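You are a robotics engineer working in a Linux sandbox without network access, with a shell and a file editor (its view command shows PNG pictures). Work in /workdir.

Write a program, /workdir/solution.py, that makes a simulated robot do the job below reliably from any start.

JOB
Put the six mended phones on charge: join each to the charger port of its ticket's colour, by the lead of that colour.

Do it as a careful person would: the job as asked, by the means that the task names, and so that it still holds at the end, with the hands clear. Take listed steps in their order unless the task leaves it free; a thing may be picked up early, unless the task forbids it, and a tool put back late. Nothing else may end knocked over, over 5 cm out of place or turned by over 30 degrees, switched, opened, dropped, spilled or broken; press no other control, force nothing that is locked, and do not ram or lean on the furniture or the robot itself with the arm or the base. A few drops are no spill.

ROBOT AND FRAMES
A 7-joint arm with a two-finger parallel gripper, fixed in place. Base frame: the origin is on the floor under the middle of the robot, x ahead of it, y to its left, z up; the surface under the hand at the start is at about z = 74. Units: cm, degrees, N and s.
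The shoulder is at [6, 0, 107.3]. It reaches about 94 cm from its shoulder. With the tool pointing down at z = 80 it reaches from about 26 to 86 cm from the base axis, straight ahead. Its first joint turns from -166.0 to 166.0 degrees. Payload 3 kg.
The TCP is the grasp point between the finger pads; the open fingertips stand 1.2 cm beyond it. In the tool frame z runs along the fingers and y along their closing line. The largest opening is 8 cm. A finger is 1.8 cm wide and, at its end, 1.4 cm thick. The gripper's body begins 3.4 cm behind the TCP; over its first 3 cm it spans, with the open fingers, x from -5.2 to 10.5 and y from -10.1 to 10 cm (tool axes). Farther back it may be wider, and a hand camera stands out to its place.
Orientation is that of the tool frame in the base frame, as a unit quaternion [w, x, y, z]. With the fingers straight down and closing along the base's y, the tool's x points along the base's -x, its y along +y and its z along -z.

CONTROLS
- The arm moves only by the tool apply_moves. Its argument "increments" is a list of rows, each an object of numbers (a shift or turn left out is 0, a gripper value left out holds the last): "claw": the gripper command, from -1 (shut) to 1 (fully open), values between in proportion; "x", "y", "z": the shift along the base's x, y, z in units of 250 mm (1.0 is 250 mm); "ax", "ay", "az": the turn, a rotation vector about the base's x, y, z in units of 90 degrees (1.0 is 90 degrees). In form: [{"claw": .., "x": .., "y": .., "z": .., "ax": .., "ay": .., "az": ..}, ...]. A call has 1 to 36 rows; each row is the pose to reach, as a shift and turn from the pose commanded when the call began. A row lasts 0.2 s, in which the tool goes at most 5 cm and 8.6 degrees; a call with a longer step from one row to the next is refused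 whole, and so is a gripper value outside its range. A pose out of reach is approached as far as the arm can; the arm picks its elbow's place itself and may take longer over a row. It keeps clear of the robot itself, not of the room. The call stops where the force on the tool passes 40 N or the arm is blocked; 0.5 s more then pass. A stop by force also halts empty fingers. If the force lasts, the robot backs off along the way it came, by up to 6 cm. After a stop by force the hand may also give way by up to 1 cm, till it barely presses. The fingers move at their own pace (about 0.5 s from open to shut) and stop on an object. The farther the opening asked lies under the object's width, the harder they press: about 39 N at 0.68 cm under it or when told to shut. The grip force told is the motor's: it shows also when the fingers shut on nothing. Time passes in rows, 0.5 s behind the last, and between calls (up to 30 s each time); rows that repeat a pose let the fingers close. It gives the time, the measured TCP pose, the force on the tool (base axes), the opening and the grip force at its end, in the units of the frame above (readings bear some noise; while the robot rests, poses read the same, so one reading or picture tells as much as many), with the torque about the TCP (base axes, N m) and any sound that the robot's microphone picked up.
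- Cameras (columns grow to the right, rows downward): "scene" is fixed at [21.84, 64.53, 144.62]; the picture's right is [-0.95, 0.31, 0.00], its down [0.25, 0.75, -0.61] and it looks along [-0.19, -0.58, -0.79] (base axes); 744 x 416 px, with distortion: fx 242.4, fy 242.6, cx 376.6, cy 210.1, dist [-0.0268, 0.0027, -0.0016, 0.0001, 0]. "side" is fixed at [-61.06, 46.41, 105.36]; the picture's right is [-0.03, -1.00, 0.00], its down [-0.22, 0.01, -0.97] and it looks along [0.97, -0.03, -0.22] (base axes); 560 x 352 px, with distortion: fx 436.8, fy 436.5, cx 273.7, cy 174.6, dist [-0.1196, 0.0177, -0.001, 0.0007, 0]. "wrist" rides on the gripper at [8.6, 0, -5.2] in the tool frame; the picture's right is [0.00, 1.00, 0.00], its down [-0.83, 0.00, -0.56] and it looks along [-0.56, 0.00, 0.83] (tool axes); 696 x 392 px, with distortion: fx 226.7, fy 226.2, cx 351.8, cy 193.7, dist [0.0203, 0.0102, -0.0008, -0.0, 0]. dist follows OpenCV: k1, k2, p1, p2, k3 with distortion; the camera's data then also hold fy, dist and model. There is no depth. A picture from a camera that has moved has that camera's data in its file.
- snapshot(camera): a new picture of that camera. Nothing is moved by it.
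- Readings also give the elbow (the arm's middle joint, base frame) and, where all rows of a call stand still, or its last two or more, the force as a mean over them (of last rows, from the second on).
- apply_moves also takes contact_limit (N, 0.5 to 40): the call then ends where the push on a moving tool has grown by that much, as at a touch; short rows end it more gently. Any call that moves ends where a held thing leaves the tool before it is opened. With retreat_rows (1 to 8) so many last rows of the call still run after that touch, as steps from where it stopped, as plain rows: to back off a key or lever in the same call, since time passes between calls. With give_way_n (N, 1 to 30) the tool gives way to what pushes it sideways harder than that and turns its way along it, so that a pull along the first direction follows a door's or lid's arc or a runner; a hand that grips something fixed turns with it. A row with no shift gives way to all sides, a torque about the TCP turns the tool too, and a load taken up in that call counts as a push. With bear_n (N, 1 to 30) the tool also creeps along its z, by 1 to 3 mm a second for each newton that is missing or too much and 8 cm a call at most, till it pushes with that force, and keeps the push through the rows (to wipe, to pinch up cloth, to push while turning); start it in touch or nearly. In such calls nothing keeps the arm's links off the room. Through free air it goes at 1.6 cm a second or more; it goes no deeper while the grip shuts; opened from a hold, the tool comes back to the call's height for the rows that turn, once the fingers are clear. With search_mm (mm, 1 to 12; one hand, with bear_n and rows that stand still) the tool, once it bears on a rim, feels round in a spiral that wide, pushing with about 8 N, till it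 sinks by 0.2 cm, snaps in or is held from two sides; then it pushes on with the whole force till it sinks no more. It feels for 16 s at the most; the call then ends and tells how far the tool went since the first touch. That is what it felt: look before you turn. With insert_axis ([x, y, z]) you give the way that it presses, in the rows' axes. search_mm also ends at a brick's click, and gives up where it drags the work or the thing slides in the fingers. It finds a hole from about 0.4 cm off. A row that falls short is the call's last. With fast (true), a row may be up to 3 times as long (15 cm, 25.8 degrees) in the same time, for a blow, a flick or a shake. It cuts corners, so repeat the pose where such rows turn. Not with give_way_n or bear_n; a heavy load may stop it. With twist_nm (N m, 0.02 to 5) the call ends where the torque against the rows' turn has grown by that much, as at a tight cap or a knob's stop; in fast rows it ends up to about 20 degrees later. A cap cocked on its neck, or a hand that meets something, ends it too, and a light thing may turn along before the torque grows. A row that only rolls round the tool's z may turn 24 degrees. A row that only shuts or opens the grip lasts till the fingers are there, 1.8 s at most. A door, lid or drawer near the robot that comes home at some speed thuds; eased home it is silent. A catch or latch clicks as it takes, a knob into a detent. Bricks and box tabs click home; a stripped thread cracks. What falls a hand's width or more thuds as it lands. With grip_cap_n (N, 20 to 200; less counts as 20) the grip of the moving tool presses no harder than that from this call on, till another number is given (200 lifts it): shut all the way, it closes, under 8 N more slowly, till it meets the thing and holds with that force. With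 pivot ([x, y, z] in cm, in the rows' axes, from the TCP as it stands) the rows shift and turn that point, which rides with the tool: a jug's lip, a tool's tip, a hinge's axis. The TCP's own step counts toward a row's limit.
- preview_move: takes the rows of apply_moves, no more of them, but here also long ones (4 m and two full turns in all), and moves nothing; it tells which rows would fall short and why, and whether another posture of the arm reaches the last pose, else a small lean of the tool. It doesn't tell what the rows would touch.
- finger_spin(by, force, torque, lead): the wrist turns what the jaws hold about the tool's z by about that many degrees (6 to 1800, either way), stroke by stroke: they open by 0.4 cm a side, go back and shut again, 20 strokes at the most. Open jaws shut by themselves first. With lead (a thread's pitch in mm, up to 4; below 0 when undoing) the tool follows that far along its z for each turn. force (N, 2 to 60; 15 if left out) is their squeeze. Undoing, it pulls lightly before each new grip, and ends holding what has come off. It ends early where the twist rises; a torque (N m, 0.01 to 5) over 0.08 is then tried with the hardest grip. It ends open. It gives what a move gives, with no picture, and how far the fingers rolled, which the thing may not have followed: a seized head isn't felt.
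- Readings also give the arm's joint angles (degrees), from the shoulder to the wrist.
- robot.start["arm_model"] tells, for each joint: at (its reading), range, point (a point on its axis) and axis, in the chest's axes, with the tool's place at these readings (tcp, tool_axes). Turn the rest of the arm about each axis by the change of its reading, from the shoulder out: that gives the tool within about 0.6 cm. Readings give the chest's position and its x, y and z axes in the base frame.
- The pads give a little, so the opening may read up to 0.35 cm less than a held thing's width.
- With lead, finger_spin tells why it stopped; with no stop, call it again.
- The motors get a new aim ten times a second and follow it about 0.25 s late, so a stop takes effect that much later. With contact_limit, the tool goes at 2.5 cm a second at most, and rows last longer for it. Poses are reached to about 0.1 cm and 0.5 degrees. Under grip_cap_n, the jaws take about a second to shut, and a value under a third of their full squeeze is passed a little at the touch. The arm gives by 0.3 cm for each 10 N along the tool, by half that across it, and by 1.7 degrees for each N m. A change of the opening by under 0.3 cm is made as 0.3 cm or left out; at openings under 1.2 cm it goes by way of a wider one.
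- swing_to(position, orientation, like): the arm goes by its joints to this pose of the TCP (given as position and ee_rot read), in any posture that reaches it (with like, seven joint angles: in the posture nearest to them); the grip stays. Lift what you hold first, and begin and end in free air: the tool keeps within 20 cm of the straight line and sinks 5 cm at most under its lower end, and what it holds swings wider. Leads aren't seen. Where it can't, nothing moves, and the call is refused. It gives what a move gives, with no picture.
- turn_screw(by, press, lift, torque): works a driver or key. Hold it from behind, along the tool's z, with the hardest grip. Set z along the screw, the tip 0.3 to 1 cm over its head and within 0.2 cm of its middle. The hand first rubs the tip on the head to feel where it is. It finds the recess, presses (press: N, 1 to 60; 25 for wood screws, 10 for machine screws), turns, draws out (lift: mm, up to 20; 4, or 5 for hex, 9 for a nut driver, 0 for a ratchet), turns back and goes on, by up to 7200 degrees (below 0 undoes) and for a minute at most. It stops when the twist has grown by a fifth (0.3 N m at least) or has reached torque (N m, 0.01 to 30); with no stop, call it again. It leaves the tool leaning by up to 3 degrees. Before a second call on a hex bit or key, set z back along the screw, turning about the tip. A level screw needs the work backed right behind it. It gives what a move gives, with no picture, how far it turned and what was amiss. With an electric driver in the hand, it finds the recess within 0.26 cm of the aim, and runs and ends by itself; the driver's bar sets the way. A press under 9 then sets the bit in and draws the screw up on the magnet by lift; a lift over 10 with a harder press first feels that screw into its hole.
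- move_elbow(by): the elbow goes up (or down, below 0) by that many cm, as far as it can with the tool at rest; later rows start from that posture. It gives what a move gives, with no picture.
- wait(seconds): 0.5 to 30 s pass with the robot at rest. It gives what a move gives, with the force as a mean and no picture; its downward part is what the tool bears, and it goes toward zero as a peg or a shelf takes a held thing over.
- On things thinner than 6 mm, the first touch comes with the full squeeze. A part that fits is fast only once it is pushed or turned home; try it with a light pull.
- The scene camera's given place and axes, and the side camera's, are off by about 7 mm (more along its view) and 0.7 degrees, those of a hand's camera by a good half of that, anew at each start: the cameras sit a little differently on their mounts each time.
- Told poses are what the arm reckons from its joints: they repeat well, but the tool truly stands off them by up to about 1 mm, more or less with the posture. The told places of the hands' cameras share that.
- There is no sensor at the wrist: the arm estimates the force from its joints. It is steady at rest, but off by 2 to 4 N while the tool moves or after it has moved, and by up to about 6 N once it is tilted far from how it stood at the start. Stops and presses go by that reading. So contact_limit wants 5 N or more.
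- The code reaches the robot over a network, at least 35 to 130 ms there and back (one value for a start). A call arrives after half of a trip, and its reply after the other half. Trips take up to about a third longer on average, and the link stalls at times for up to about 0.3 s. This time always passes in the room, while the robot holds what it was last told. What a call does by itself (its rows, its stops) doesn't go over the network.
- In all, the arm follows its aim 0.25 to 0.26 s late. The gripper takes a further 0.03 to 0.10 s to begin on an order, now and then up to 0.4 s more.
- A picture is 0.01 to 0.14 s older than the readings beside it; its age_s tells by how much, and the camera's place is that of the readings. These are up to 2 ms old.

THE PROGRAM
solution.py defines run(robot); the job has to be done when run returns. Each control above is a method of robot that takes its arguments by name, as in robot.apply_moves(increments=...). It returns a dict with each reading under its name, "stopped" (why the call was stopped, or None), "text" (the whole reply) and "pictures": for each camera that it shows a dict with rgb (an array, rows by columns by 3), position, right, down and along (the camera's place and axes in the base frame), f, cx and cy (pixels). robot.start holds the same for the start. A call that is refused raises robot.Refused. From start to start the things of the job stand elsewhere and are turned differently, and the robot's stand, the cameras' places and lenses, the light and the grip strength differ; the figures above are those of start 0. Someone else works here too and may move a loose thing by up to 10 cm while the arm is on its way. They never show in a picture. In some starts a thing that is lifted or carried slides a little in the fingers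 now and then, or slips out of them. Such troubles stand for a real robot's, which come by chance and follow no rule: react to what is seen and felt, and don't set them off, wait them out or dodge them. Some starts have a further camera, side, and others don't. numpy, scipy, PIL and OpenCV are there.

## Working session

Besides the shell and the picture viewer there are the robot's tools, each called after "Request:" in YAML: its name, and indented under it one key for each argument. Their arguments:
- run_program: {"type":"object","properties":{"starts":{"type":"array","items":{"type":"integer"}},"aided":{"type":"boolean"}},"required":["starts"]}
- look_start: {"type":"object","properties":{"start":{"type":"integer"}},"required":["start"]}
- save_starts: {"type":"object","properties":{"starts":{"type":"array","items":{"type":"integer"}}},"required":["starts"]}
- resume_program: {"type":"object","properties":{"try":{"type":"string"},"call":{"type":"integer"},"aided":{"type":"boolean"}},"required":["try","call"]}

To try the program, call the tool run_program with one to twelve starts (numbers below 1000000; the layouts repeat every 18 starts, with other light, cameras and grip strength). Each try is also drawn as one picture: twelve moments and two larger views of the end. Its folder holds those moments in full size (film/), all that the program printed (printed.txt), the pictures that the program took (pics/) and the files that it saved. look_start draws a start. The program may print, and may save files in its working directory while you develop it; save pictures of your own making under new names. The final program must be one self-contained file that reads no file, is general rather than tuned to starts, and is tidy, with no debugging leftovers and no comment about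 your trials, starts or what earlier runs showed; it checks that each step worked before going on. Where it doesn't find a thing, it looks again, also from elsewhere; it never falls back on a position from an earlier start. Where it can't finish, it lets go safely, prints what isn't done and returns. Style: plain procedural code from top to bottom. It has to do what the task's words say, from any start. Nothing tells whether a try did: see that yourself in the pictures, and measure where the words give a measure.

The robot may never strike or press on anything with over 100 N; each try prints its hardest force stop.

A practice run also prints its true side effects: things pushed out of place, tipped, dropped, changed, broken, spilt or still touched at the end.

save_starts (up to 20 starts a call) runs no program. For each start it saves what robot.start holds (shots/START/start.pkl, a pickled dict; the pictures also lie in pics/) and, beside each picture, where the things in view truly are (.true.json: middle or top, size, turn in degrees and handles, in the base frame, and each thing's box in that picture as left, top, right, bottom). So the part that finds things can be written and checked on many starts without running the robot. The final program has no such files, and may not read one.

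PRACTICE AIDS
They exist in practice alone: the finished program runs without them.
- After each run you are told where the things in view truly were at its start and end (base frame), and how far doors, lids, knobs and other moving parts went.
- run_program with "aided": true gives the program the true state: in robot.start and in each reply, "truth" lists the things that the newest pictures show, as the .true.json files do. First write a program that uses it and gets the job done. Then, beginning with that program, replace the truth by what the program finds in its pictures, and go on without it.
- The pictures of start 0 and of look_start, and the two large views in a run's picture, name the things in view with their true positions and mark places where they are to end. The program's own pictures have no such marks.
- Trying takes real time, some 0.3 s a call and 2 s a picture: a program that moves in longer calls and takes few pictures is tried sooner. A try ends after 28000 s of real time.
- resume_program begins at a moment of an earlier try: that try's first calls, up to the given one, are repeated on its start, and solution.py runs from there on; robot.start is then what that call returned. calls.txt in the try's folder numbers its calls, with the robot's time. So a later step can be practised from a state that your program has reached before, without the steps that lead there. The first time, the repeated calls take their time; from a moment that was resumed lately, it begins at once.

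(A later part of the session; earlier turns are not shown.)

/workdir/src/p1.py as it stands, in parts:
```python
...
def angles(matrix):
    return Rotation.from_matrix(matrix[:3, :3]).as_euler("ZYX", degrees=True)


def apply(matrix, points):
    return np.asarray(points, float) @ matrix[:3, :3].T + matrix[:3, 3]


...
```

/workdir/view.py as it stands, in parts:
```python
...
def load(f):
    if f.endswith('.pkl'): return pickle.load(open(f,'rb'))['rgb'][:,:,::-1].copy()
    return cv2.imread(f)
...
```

```bash
cd /workdir && cat src/p6.py src/p5.py src/dev.py src/ex1.py
```

```text
# ---------------------------------------------------------------- laying the leads out

def lead_cells(colour, view, low, high):
    """The points of the bench between the corners low and high that the view shows covered by a lead."""
    points = grid(np.arange(max(low[0], state["edge"] + 0.2), high[0], CELL), np.arange(low[1], high[1], CELL), 0.2)
    own = cv2.morphologyEx(np.uint8(labels_at(view, points) == colour), cv2.MORPH_OPEN, np.ones((2, 2)), anchor=(0, 0))
    _, parts, stats, _ = cv2.connectedComponentsWithStats(own)
    return points[(parts > 0) & (stats[parts, 4] * CELL ** 2 > 0.4)]


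def find_bend(cells, front):
    """The middle of the cells that lie farthest from the lead's plugs."""
    distance = np.linalg.norm(cells - front, axis=1)
    far = cells[distance > distance.max() - 0.6]
    far = far[np.linalg.norm(far - cells[distance.argmax()], axis=1) < 3.0]
    return far.mean(0)


def cable_spots(cells, centre, radius):
    """Level poses along the cable that covers these cells, within radius of centre."""
    spots, left = [], cells[np.linalg.norm(cells - centre, axis=1) < radius]
    while len(left):
        seed = left[np.linalg.norm(left - centre, axis=1).argmin()]
        near = cells[np.linalg.norm(cells - seed, axis=1) < 0.8]
        along = np.linalg.svd(near - near.mean(0), full_matrices=False)[2][0]
        spots.append(pose([*near.mean(0)[:2], 0], np.degrees(np.arctan2(along[1], along[0]))))
        left = left[np.linalg.norm(left - seed, axis=1) > 0.6]
    return spots


def lay_out(colour, y, side, survey, plugs):
    """Lift a lead by its bend, out of the others, and lay it straight at y with its wide plug on that side."""
    cells = np.vstack([lead_cells(colour, *part) for part in survey])
    ends = {plug["kind"]: plug["pose"][:3, 3] for plug in plugs if plug["colour"] == colour}
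    front = np.mean(list(ends.values()), 0) if ends else cells[cells[:, 0].argmax()]
    bend = find_bend(cells, front)
    lead = pose([*bend[:2], 0], np.degrees(np.arctan2(front[1] - bend[1], front[0] - bend[0])))
    to_wide = lead[:3, 1] * (np.sign(lead[:3, 1] @ (ends["wide"] - ends["slim"])) if len(ends) == 2 else 1.0)
    overhangs = bend[0] < state["edge"] + 1.0 and np.linalg.norm(front - bend) < BEND_TO_PLUG - 2.0
    views = look_twice(facing(lead @ pose(yaw=0 if overhangs else -90 if bend[1] < -30 else 90)))
    cells = lead_cells(colour, views[1], bend - 8, bend + 8)
    if not len(cells):
        return
    bend = find_bend(cells, front)
    plans = []
    for spot, turn in itertools.product(cable_spots(cells, bend, 8.0 if overhangs else 4.0), (0, 180)):
        level = spot @ pose(yaw=turn)
        laid = pose([state["edge"] + 3.0, y, 0], 90.0 * side * np.sign(level[:3, 0] @ to_wide))
        if wrist_allows(level) and any(hand_is_clear(low_pose(level, lean, 0, 1.6)) for lean in PINCH_LEANS):
            plan = plan_grasp(level, *obstacles(colour, views, level, plugs), CABLE_WIDTH + 0.2, [0.0], [])
            plan["cost"] += 0.3 * np.linalg.norm(spot[:3, 3] - bend) + 0.002 * abs(wrist_turn(level) - wrist_turn(aim()))
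            plan["cost"] += 10.0 * (not overhangs and not wrist_allows(laid))
            plans.append(dict(plan, laid=facing(laid)))
    if not plans:
        return
    plan = min(plans, key=lambda it: it["cost"])
    log('  lay', COLOURS[colour], 'bend', bend[:2].round(1), round(float(np.linalg.norm(front - bend)), 1), 'over', overhangs, 'spot', plan["level"][:2, 3].round(1), angles(plan["level"])[0].round(), round(plan["cost"], 1), 'to', y, angles(plan["laid"])[0].round())
    dump('obst', *obstacles(colour, views, plan["level"], plugs), plan)
    if 0.1 < close_on(plan, PINCH_LEANS) < 0.45:
        state["misses"].pop()
        if overhangs:
            ahead = min(BEND_TO_PLUG + 3.0 - np.linalg.norm(front - bend), -4.0 - front[0])
            move(pose(lead[:3, 0] * ahead + [0, 0, 0.3]) @ aim(), step=0.8, contact_limit=8)
        else:
            hang_and_lay(plan["laid"])
    let_go(1.0)


def hang_and_lay(laid):
    """Lift the pinched lead till it hangs free, then lower it on an arc, plugs first, to end with the hand at laid."""
    start = aim()
    upright = pose([start[0, 3], max(start[1, 3], state["wall"] + 12.0), 15.0], angles(start)[0])
    high = pose([max(-18.0 - upright[0, 3], 0.0), 0, HANG_HEIGHT - 15.0]) @ upright
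    if not move(reachable(upright), reachable(high), step=1.0, contact_limit=8):
        return
    top = BEND_TO_PLUG + 3.5
    arc = [pose([(top - 1.0) * (1 - np.sin(angle)), 0, 0.2 + top * np.cos(angle)]) @ laid
           for angle in np.radians(np.arange(0, 91, 10))]
    move(reachable(pose([0, 0, HANG_HEIGHT - top]) @ arc[0]), step=1.6, rest=3)
    move(*[reachable(goal) for goal in arc], step=1.3)


# ---------------------------------------------------------------- the job

def burial(upper, plugs):
    """How badly the lead of colour upper, once joined, would lie over these loose plugs of another lead."""
    right, left = sorted(socket_pose(upper, kind)[1, 3] for kind in PLUGS)
    middle, depth = (right + left) / 2, 21.0 - 0.2 * (left - right)
    arc = np.float32([[9, right], [-6, right], [-depth, middle - 2], [-depth, middle + 2], [-6, left], [9, left]])
    inside = np.array([cv2.pointPolygonTest(arc, tuple(map(float, plug["pose"][:2, 3])), True) for plug in plugs])
    chance = 1.0 / (1.0 + np.exp(-inside / 1.5))
    travel = np.mean([socket_pose(plugs[0]["colour"], kind)[1, 3] for kind in PLUGS]) - middle
    weight = 0.2 * ((left - right) / 20) ** 2 + (travel / 17.5) ** 2
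    return weight * (2 * np.ptp(chance) + 0.7 * chance.min()) + 0.2 * np.exp(-inside ** 2 / 5).sum()


def choose(plugs):
    """The next plug: finish a begun lead, else begin the order of leads that buries the fewest loose plugs."""
    leads = {plug["colour"]: [other for other in plugs if other["colour"] == plug["colour"]] for plug in plugs}
    harm = {(upper, lower): burial(upper, leads[lower]) for upper, lower in itertools.permutations(leads, 2)}
    orders = {order: sum(harm[pair] for pair in itertools.combinations(order, 2))
              for order in itertools.permutations(leads)}

    def cost(plug):
        colour, y, goal = plug["colour"], plug["pose"][1, 3], socket_pose(plug["colour"], plug["kind"])[1, 3]
        crossing = sum(np.clip(6 + (other["pose"][1, 3] - goal) * np.sign(y - other["pose"][1, 3]), 0, 20)
                       for other in leads[colour] if other is not plug)
        begun = any((colour, kind) in state["home"] for kind in PLUGS)
        failures = len(state["tries"].get(name(plug), []))
        best_order = min(total for order, total in orders.items() if order[0] == colour)
        return 10 * best_order + 0.1 * crossing - 0.01 * abs(goal - y) - 200 * begun + (300 * failures if failures > 3 else 0)

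    return min(plugs, key=cost)


def forget_pulled_plugs(survey):
    """Count a plug as loose again where the pictures show its socket empty."""
    for plug in seated_plugs():
        top = grid(np.linspace(-0.8, 0.8, 9), np.linspace(-0.4, 0.4, 5), PLUGS[plug["kind"]]["height"] / 2)
        seen = np.array([labels_at(view, apply(plug["pose"], top)) for view, _, _ in survey])
        if np.sum(seen == plug["colour"]) < np.sum(seen == BARE):
            log('  PULLED', name(plug), np.sum(seen == plug["colour"]), np.sum(seen == BARE))
            state["home"].remove((plug["colour"], plug["kind"]))


def attend_to(plug, plugs, survey):
    """One go at a plug: draw it out if it is hemmed in, else take it and plug it in or lay it down better."""
    state["tries"].setdefault(name(plug), []).append(plug["pose"])
    views = inspect(plug)
    if not views:
        return
    plan = plan_plug_grasp(plug, views, plugs)
    if plan["cost"] > 2.5 and drag_out(plug, plugs, plan["cost"] - 1.0):
        return
    held = take(plug, plan)
    if held is None:
        return
    if held[0, 0] > 0 and abs(angles(held)[2]) < 20 and plug_in(plug, held):
        state["home"].add((plug["colour"], plug["kind"]))
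    else:
        put_down(plug, held, survey)


def run(robot):
    state.update(robot=robot, reading=robot.start, frame=pose([0, 0, BENCH_Z]), aim_in_base=hand_in_base(robot.start),
                 home=set(), tries={}, misses=[], mistaken=[[] for _ in COLOURS])
    state["told_mount"] = np.linalg.inv(hand_in_base(robot.start)) @ told_camera(robot.start["pictures"]["wrist"])
    state["mount"] = state["told_mount"]
    if not survey_rack():
        print("Not done: the charger was not found.")
        return
    missed = 0
    for turn in range(22):
        survey = survey_bench(wide=missed > 0)
        forget_pulled_plugs(survey)
        plugs = loose_plugs(survey)
        dump('survey', survey, plugs)
        missed = 0 if plugs else missed + 1
        if len(state["home"]) == 12 or missed > 2:
            break
        if plugs:
            plug = choose(plugs)
            log(turn, name(plug), 'of', len(plugs), plug["pose"][:3, 3].round(1), angles(plug["pose"]).round(), 't', state["reading"]["time_s"])
            attend_to(plug, [other for other in plugs if other is not plug], survey)
    print('home', len(state["home"]), 'turns', turn)


import pickle
LOGF=[]
def log(*a):
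    LOGF.append(' '.join(str(x) for x in a)); open('log.txt','w').write('\n'.join(LOGF)+'\n')
NUM=[0]
_look=look
def look():
    rb=state['robot']; picture=rb.snapshot(camera='wrist')['pictures']['wrist']
    view=digest(picture); view["hand_in_base"]=told_camera(picture)@np.linalg.inv(state["told_mount"]); state["aim_in_base"]=view["hand_in_base"]
    view['rgb']=picture['rgb']; NUM[0]+=1; view['n']=NUM[0]
    cv2.imwrite(f'w{NUM[0]:03d}.png',picture['rgb'][:,:,::-1])
    pickle.dump(dict(picture={k:v for k,v in picture.items() if k!='rgb'},state={k:v for k,v in state.items() if k in('frame','mount','told_mount','ports','phones','home','tries','misses','mistaken','edge','wall')},grip=state['reading']['grip_width']),open(f'w{NUM[0]:03d}.pkl','wb'))
    if LOGF: LOGF[-1]+=f' [w{NUM[0]}]'
    return view
def dump(what,*a):
    if what=='survey':
        xs,ys=np.arange(-38,3,0.1),np.arange(-48,48,0.1); im=np.zeros((len(xs),len(ys),3),np.uint8)
        for view,lo,hi in a[0]:
            px=project(view,grid(xs,ys,0.3)).astype(np.float32); m=(ys>lo[1]+1)&(ys<hi[1]-1)
            im[:,m]=cv2.remap(view['rgb'],px[...,0],px[...,1],cv2.INTER_LINEAR)[:,m,::-1]
        for p in a[1]:
            q=apply(p['pose'],[[0,0,0],[3,0,0]]); q=((q[:,1::-1]-[-48,-38])*10).round().astype(int)
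            cv2.line(im,tuple(q[0].tolist()),tuple(q[1].tolist()),(0,0,0) if p['kind']=='wide' else (255,255,255),1)
        cv2.imwrite(f's{NUM[0]:03d}.png',im)
    if what=='obst':
        t,f,p=a; im=np.full(t.shape+(3,),255,np.uint8); im[t>0]=(120,120,120); im[f>0]=(0,0,255); im=cv2.resize(im,None,fx=3,fy=3,interpolation=0)
        for x,s,o,c in((p['entry'],p['side'],p['gap'],(255,0,0)),(p['hold'],0,p['opening'],(0,160,0))):
            for k in(-1,1): cv2.rectangle(im,(int((s+k*o/2+4.55)*30),int((x-.9+7.05)*30)),(int((s+k*(o/2+1.42)+4.55)*30),int((x+.9+7.05)*30)),c,1)
        cv2.imwrite(f'o{NUM[0]:03d}.png',im)

def snap(tag):
    for cam in ('scene','side'):
        try: cv2.imwrite(f'x{tag}_{cam}.png', state['robot'].snapshot(camera=cam)['pictures'][cam]['rgb'][:,:,::-1])
        except Exception as e: pass
def sv():
    survey = survey_bench(); plugs = loose_plugs(survey); dump('survey', survey, plugs); return survey, plugs
def run(robot):
    state.update(robot=robot, reading=robot.start, frame=pose([0, 0, BENCH_Z]), aim_in_base=hand_in_base(robot.start),
                 home=set(), tries={}, misses=[], mistaken=[[] for _ in COLOURS], wall=-46.0)
    state["told_mount"] = np.linalg.inv(hand_in_base(robot.start)) @ told_camera(robot.start["pictures"]["wrist"])
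    state["mount"] = state["told_mount"]
    survey_rack()
    survey, plugs = sv(); state['edge']=find_edge(survey); log('edge',state['edge'])
    lay_out(1,-35,-1,survey,plugs); survey, plugs = sv()
    lay_out(0,35,1,survey,plugs); survey, plugs = sv()
    lay_out(5,23,1,survey,plugs); survey, plugs = sv()
    for kind in ('slim','wide'):
        p=[p for p in plugs if p['colour']==1 and p['kind']==kind][0]; log(0,name(p),'of',len(plugs), p["pose"][:3, 3].round(1), angles(p["pose"]).round(), 't')
        attend_to(p,plugs,survey); survey, plugs = sv()
```

```bash
cd /workdir && cat runs/013_start3/log.txt; ls runs/013_start3 | tr '\n' ' '; cat ms.py lg.py dl.py; python ms.py 013_start3
```

```text
support [0.94 0.94 0.92 0.94 0.93] [-8.96 -0.04  6.26] [ 23.61 -23.61  32.2   15.01 -32.2  -14.98] [w8] [w9] [w10] [w11]
edge -33.19999999999983 [w12] [w13]
  lay orange bend [-28.4 -30.4] 21.4 over False spot [-28.5 -30.4] -80.0 0.1 to -35 90.0
  STOP stopped in row 8: the force on the tool changed by as much as was asked; the commanded pose now lies on the row's line, as far along as the tool got [-28.46 -30.3    0.09] [-28.39 -30.36   0.1 ] [ 0.3 -0.3  0.2]
  grip 0.22 [-28.54 -30.4    0.1 ] [ 0.7 -0.7  0.5] [w14] [w15] [w16] [w17] [w18] [w19]
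  lay red bend [-25.5  20.5] 21.3 over False spot [-24.6  24.3] -147.0 18.5 to 35 90.0
  STOP stopped in row 8: the force on the tool changed by as much as was asked; the commanded pose now lies on the row's line, as far along as the tool got [-24.4   24.42   0.38] [-24.56  24.28   0.1 ] [ 0.1 -1.4  1.5] [w20] [w21] [w22] [w23] [w24] [w25]
  lay purple bend [-29.2  19.8] 21.4 over False spot [-29.1  18.6] 117.0 3.5 to 23 90.0
  grip 0.2 [-29.01  18.64   0.1 ] [-0.1  0.9  1.4] [w26] [w27] [w28] [w29]
0 slim orange plug of 12 [ -9.9 -31.    0.3] [0. 0. 0.] t [w30] [w31]
  inspect [ -9.87 -30.95   0.34] [-4. -0.  0.] [0.92 0.92] 0.82 [1.84, 1.46, 1.84, 1.82, 1.81]
  plan {'cost': 0.0, 'hold': -0.3, 'opening': 2.08, 'entry': -0.3, 'gap': 2.08, 'side': 0.0, 'draw_back': -0.0} way 1.0
  grip 1.12 [-10.15 -30.95   0.15] [-0.4 -0.1  0.6] [w32]
  held [0.29 0.   0.18] [0.  2.7 0. ] -> [ 0.4  -0.07  0.15] [0.6 3.1 0.8] [0.7] cov 0.0 1.15
  socket [0.02 0.03 0.  ] [0.96]
  push True [-0.5 -1.2  1. ] [ 0.08 -0.   -0.02] -0.5:0.46:[-1,0,2] -0.35:0.32:[3,0,1] -0.2:0.27:[4,0,0] -0.05:0.17:[7,-1,0] 0.1:0.1:[8,0,0] 0.25:-0.08:[9,0,-2] [w33] [w34] [w35] [w36]
0 wide orange plug of 11 [ -8.9 -38.5   0.4] [-30.   0.   0.] t [w37] [w38]
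  inspect [ -8.9  -38.45   0.4 ] [-28.  -2.   3.] [0.93 0.88] 0.87 [1.81, 1.47, 1.8, 1.63, 1.83]
  plan {'cost': 0.71, 'hold': -0.2, 'opening': 2.89, 'entry': 0.5, 'gap': 2.89, 'side': 0.15, 'draw_back': -0.0} way 1.0
calls.txt film film.png log.txt o013.png o019.png o025.png o031.png o038.png pics printed.txt s011.png s017.png s023.png s029.png s036.png s042.png solution.py w001.pkl w001.png w002.pkl w002.png w003.pkl w003.png w004.pkl w004.png w005.pkl w005.png w006.pkl w006.png w007.pkl w007.png w008.pkl w008.png w009.pkl w009.png w010.pkl w010.png w011.pkl w011.png w012.pkl w012.png w013.pkl w013.png w014.pkl w014.png w015.pkl w015.png w016.pkl w016.png w017.pkl w017.png w018.pkl w018.png w019.pkl w019.png w020.pkl w020.png w021.pkl w021.png w022.pkl w022.png w023.pkl w023.png w024.pkl w024.png w025.pkl w025.png w026.pkl w026.png w027.pkl w027.png w028.pkl w028.png w029.pkl w029.png w030.pkl w030.png w031.pkl w031.png w032.pkl w032.png w033.pkl w033.png w034.pkl w034.png w035.pkl w035.png w036.pkl w036.png w037.pkl w037.png w038.pkl w038.png w039.pkl w039.png w040.pkl w040.png w041.pkl w041.png w042.pkl w042.png import sys,glob,cv2,numpy as np
run=sys.argv[1]; fs=sorted(glob.glob(f'runs/{run}/s[0-9]*.png'))
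idx=[int(a) for a in sys.argv[2:]] or range(len(fs))
ims=[]
for i in idx:
    im=cv2.imread(fs[i])
    if len(idx)>8: im=cv2.resize(im,None,fx=0.53,fy=0.53,interpolation=cv2.INTER_AREA)
    else: im=cv2.resize(im,None,fx=0.78,fy=0.78,interpolation=cv2.INTER_AREA)
    cv2.putText(im,f'{i} {fs[i][-8:-4]}',(3,14),0,0.5,(255,0,255),1); ims.append(im)
nc=3 if len(idx)>8 else 2
while len(ims)%nc: ims.append(ims[0]*0)
cv2.imwrite('v/a.png',np.vstack([np.hstack(ims[i:i+nc]) for i in range(0,len(ims),nc)]))
import sys,re
for run in sys.argv[1:]:
    print('==',run); cur=''
    for l in open(f'runs/{run}/log.txt'):
        l=l.rstrip(); w=re.findall(r'\[w(\d+)\]',l); l=re.sub(r' \[w\d+\]','',l); l=re.sub(r'\s+',' ',l).replace('[ ','[').replace(' ]',']').replace('. ',' ').replace('.]',']')
        t=l.split()
        if t[0].isdigit():
            if cur: print(cur)
            cur=re.sub(r' plug of',' /',l.split(' t ')[0]).replace('wide ','W').replace('slim ','S')+(f' w{w[0]}' if w else '')
        elif t[0]=='inspect':
            g=re.findall(r'\[([^\]]*)\]',l); z=float(g[0].split()[2]); a=[float(x) for x in g[1].split()]; s=min(float(x) for x in g[2].split())
            if z>0.55 or abs(a[1])>6 or abs(a[2])>10 or s<0.6: cur+=f' |I z{z} p{a[1]:.0f} r{a[2]:.0f} s{s}'
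        elif t[0]=='plan':
            d=eval(l[l.index('{'):l.index('}')+1])
            if d['cost']>0.8: cur+=f" |P{d['cost']} e{d['entry']} h{d['hold']}"
            if 'way -1' in l: cur+=' REV'
        elif t[0]=='grip':
            g=float(t[1])
            if not(abs(g-1.52)<.04 or abs(g-1.14)<.04): cur+=f' |G{g}'
        elif t[0]=='held':
            g=re.findall(r'\[([^\]]*)\]',l); A=[float(x) for x in (g[0]+' '+g[1]).split()]; B=[float(x) for x in (g[2]+' '+g[3]).split()]; d=[b-a for a,b in zip(A,B)]
            if abs(d[0])>.2 or abs(d[2])>.1 or abs(d[4])>4 or abs(d[5])>5 or float(g[4])<.5 or float(t[-2])>0.02: cur+=f' |H dx{d[0]:.2f} dz{d[2]:.2f} p{d[4]:.0f} r{d[5]:.0f} s{g[4]} c{t[-2]} g{t[-1]} w{w[0] if w else ""}'
        elif t[0]=='push':
            f=max(int(x) for x in re.findall(r':\[(-?\d+),',l)); last=re.findall(r':(-?[\d.]+):\[',l)[-1]
            cur+=f" |{'OK' if t[1]=='True' else 'FAIL'} {f}N gap{last}"
        elif t[0]=='STOP': cur+=' |STOP'+('' if 'as much as' in l else '!'+' '.join(t[4:11]))+re.findall(r'\[[^\]]*\]',l)[-3]
        elif t[0]=='drag' and t[1]=='plans': cur+=' |DP'+l[l.index('['):].replace(', ',' ')
        elif t[0]=='socket': pass
        elif t[0]=='support': pass
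        else: cur+=' |'+l.strip()[:70]
    print(cur)
import json,glob,pickle,sys,time,os
for f in ('p1','p2','p3','p4','p5'): exec(open(f'/workdir/src/{f}.py').read(),globals())
def log(*a): print(*a)
def dump(*a): pass
def wview(run,n,setstate=True):
    d=pickle.load(open(f'/workdir/runs/{run}/w{n:03d}.pkl','rb')); pic=d['picture']; pic['rgb']=cv2.imread(f'/workdir/runs/{run}/w{n:03d}.png')[:,:,::-1].copy()
    if setstate:
        state.update(tries={},misses=[],mistaken=[[] for _ in COLOURS]); state.update(d['state']); state['reading']=dict(grip_width=d['grip'])
    v=digest(pic); v['hand_in_base']=told_camera(pic)@np.linalg.inv(state['told_mount']); v['rgb']=pic['rgb']; v['n']=n
    return v
def wsurvey(run,n):
    V=[wview(run,k) for k in (n-2,n-1,n)]; out=[]
    for v in V:
        y=hand_of(v)[1,3]; r,l=(-48,-8) if y<-8 else (8,48) if y>8 else (-10,10)
        out.append((v,(-34,r),(-1,l)))
    return out
def snums(run): return sorted(int(f[-7:-4]) for f in glob.glob(f'/workdir/runs/{run}/s[0-9]*.png'))
```

View /workdir/v/a.png

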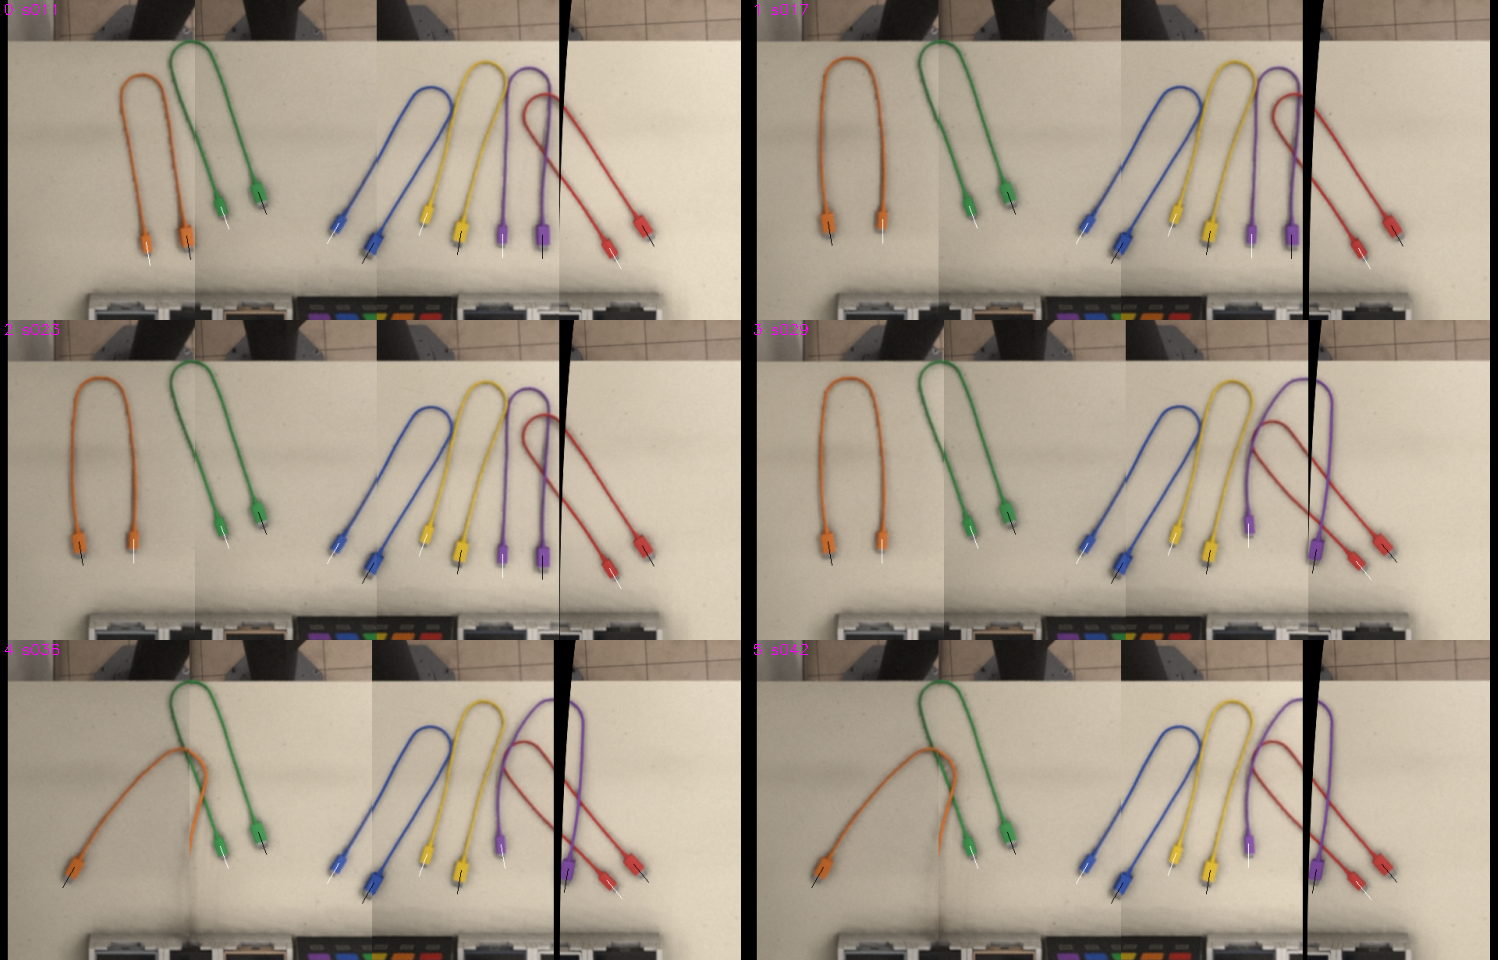

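```bash
cd /workdir && tail -30 runs/013_start3/calls.txt | cut -c1-250; cat runs/013_start3/printed.txt | cut -c1-600 | tail -20
```

```text
175 273.1 s preview_move
176 275.3 s apply_moves
177 275.4 s snapshot
178 275.6 s preview_move
179 275.7 s preview_move
180 277.9 s apply_moves
181 278.0 s snapshot
182 284.4 s preview_move
183 292.2 s apply_moves
184 294.0 s apply_moves
185 294.1 s snapshot
186 294.4 s preview_move
187 297.6 s apply_moves
188 297.7 s snapshot
189 298.5 s preview_move
190 299.7 s apply_moves
191 301.7 s apply_moves
192 301.8 s preview_move
193 308.9 s apply_moves
194 309.0 s snapshot
195 309.2 s preview_move
196 311.4 s apply_moves
197 311.6 s snapshot
198 311.7 s preview_move
199 313.9 s apply_moves
200 314.1 s snapshot
201 314.2 s preview_move
202 314.3 s preview_move
203 316.5 s apply_moves
204 316.6 s snapshot
```

```bash
cd /workdir && cat > t1.py <<'E'
exec(open('dl.py').read())
for s in range(18):
    fs=sorted(glob.glob(f'runs/010_start{s}/w*.pkl')); d=pickle.load(open(fs[-1],'rb'))['state']
    F=d['frame']; r=np.linalg.inv(F)
    sh=apply(r,[6,0,107.3])
    print(s,'robot',r[:2,3].round(1),'shoulder',sh.round(1),'yaw',angles(F)[0].round(), 'ports',d['ports'],{c:round(p[1],1) for c,p in d['phones'].items()}, 'dist(-7,47)',np.linalg.norm(apply(F,[-7,47,0])[:2]).round(), 'dist(-30,0)',np.linalg.norm(apply(F,[-30,r[1,3],0])[:2]).round())
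E
python t1.py | sed 's/np.float64//g'
```

```text
0 robot [-66.4 -15.1] shoulder [-62.2 -19.3  33.3] yaw 45.0 ports [5, 4, 3, 2, 1, 0] {0: (23.6), 1: (-23.6), 2: (32.3), 3: (15.0), 4: (-32.2), 5: (-15.0)} dist(-7,47) 86.0 dist(-30,0) 36.0
1 robot [-66.4 -10. ] shoulder [-62.2 -14.2  33.3] yaw 45.0 ports [5, 4, 3, 2, 1, 0] {0: (23.6), 1: (-23.6), 2: (32.2), 3: (15.0), 4: (-32.3), 5: (-15.0)} dist(-7,47) 82.0 dist(-30,0) 36.0
2 robot [-61.5 -19.9] shoulder [-57.2 -24.2  33.3] yaw 45.0 ports [5, 4, 3, 2, 1, 0] {0: (23.6), 1: (-23.6), 2: (32.2), 3: (15.0), 4: (-32.2), 5: (-15.0)} dist(-7,47) 86.0 dist(-30,0) 31.0
3 robot [-66.5 -14.9] shoulder [-62.2 -19.2  33.3] yaw 45.0 ports [5, 4, 3, 2, 1, 0] {0: (23.6), 1: (-23.6), 2: (32.2), 3: (15.0), 4: (-32.2), 5: (-15.0)} dist(-7,47) 86.0 dist(-30,0) 36.0
4 robot [-66.4 -20. ] shoulder [-62.2 -24.2  33.3] yaw 45.0 ports [5, 4, 3, 2, 1, 0] {0: (23.6), 1: (-23.6), 2: (32.2), 3: (15.0), 4: (-32.2), 5: (-15.0)} dist(-7,47) 90.0 dist(-30,0) 36.0
5 robot [-61.4 -15.1] shoulder [-57.2 -19.4  33.3] yaw 45.0 ports [5, 4, 3, 2, 1, 0] {0: (23.6), 1: (-23.6), 2: (32.2), 3: (15.0), 4: (-32.2), 5: (-15.0)} dist(-7,47) 83.0 dist(-30,0) 31.0
6 robot [-61.5 -15.1] shoulder [-57.3 -19.3  33.3] yaw 45.0 ports [5, 4, 3, 2, 1, 0] {0: (23.6), 1: (-23.6), 2: (32.2), 3: (15.0), 4: (-32.2), 5: (-15.0)} dist(-7,47) 83.0 dist(-30,0) 32.0
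7 robot [-66.5 -20. ] shoulder [-62.3 -24.3  33.3] yaw 45.0 ports [5, 4, 3, 2, 1, 0] {0: (23.6), 1: (-23.6), 2: (32.2), 3: (15.0), 4: (-32.2), 5: (-15.0)} dist(-7,47) 90.0 dist(-30,0) 37.0
8 robot [-66.5 -19.9] shoulder [-62.2 -24.2  33.3] yaw 45.0 ports [5, 4, 3, 2, 1, 0] {0: (23.6), 1: (-23.6), 2: (32.2), 3: (15.0), 4: (-32.2), 5: (-15.0)} dist(-7,47) 90.0 dist(-30,0) 36.0
9 robot [-61.5 -15. ] shoulder [-57.2 -19.3  33.3] yaw 45.0 ports [5, 4, 3, 2, 1, 0] {0: (23.6), 1: (-23.6), 2: (32.2), 3: (15.0), 4: (-32.2), 5: (-15.0)} dist(-7,47) 83.0 dist(-30,0) 31.0
10 robot [-76.6   0. ] shoulder [-72.3  -4.2  33.3] yaw 45.0 ports [5, 4, 3, 2, 1, 0] {0: (23.6), 1: (-23.6), 2: (32.2), 3: (15.0), 4: (-32.2), 5: (-15.0)} dist(-7,47) 84.0 dist(-30,0) 47.0
11 robot [-71.5  -9.9] shoulder [-67.3 -14.1  33.3] yaw 45.0 ports [5, 4, 3, 2, 1, 0] {0: (23.6), 1: (-23.6), 2: (32.2), 3: (15.0), 4: (-32.2), 5: (-15.0)} dist(-7,47) 86.0 dist(-30,0) 42.0
12 robot [-56.6  -0. ] shoulder [-50.6  -0.   33.3] yaw -0.0 ports [5, 4, 3, 2, 1, 0] {0: (23.6), 1: (-23.6), 2: (32.2), 3: (15.0), 4: (-32.2), 5: (-15.0)} dist(-7,47) 68.0 dist(-30,0) 27.0
13 robot [-66.5 -10.1] shoulder [-62.3 -14.4  33.3] yaw 45.0 ports [5, 4, 3, 2, 1, 0] {0: (23.6), 1: (-23.6), 2: (32.3), 3: (15.0), 4: (-32.2), 5: (-15.0)} dist(-7,47) 82.0 dist(-30,0) 37.0
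14 robot [-71.5 -15. ] shoulder [-67.2 -19.2  33.3] yaw 45.0 ports [5, 4, 3, 2, 1, 0] {0: (23.6), 1: (-23.6), 2: (32.1), 3: (15.0), 4: (-32.2), 5: (-15.0)} dist(-7,47) 89.0 dist(-30,0) 41.0
15 robot [-66.5 -15. ] shoulder [-62.3 -19.2  33.3] yaw 45.0 ports [5, 4, 3, 2, 1, 0] {0: (23.6), 1: (-23.6), 2: (32.1), 3: (15.0), 4: (-32.2), 5: (-15.0)} dist(-7,47) 86.0 dist(-30,0) 37.0
16 robot [-66.5 -20.1] shoulder [-62.2 -24.3  33.3] yaw 45.0 ports [5, 4, 3, 2, 1, 0] {0: (23.6), 1: (-23.6), 2: (32.3), 3: (15.0), 4: (-32.2), 5: (-15.0)} dist(-7,47) 90.0 dist(-30,0) 36.0
17 robot [-66.6  -5. ] shoulder [-62.3  -9.3  33.3] yaw 45.0 ports [5, 4, 3, 2, 1, 0] {0: (23.6), 1: (-23.6), 2: (32.3), 3: (15.0), 4: (-32.2), 5: (-15.0)} dist(-7,47) 79.0 dist(-30,0) 37.0
```

View /workdir/start0/pics/000_scene.png

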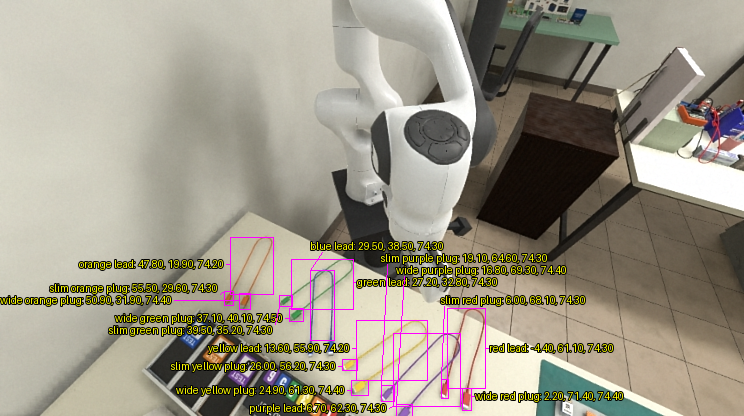

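```bash
cd /workdir && python -c "
import cv2,numpy as np
ims=[]
for s in range(18):
    im=cv2.imread(f'v/lay{s}.png'); im=cv2.resize(im,(520,int(im.shape[0]*520/im.shape[1])),interpolation=cv2.INTER_AREA); cv2.putText(im,str(s),(3,im.shape[0]-30),0,0.7,(255,0,255),2); ims.append(im)
print(ims[0].shape)
cv2.imwrite('v/a.png',np.vstack([np.hstack(ims[i:i+3]) for i in range(0,18,3)]))"
```

```text
(242, 520, 3)
```

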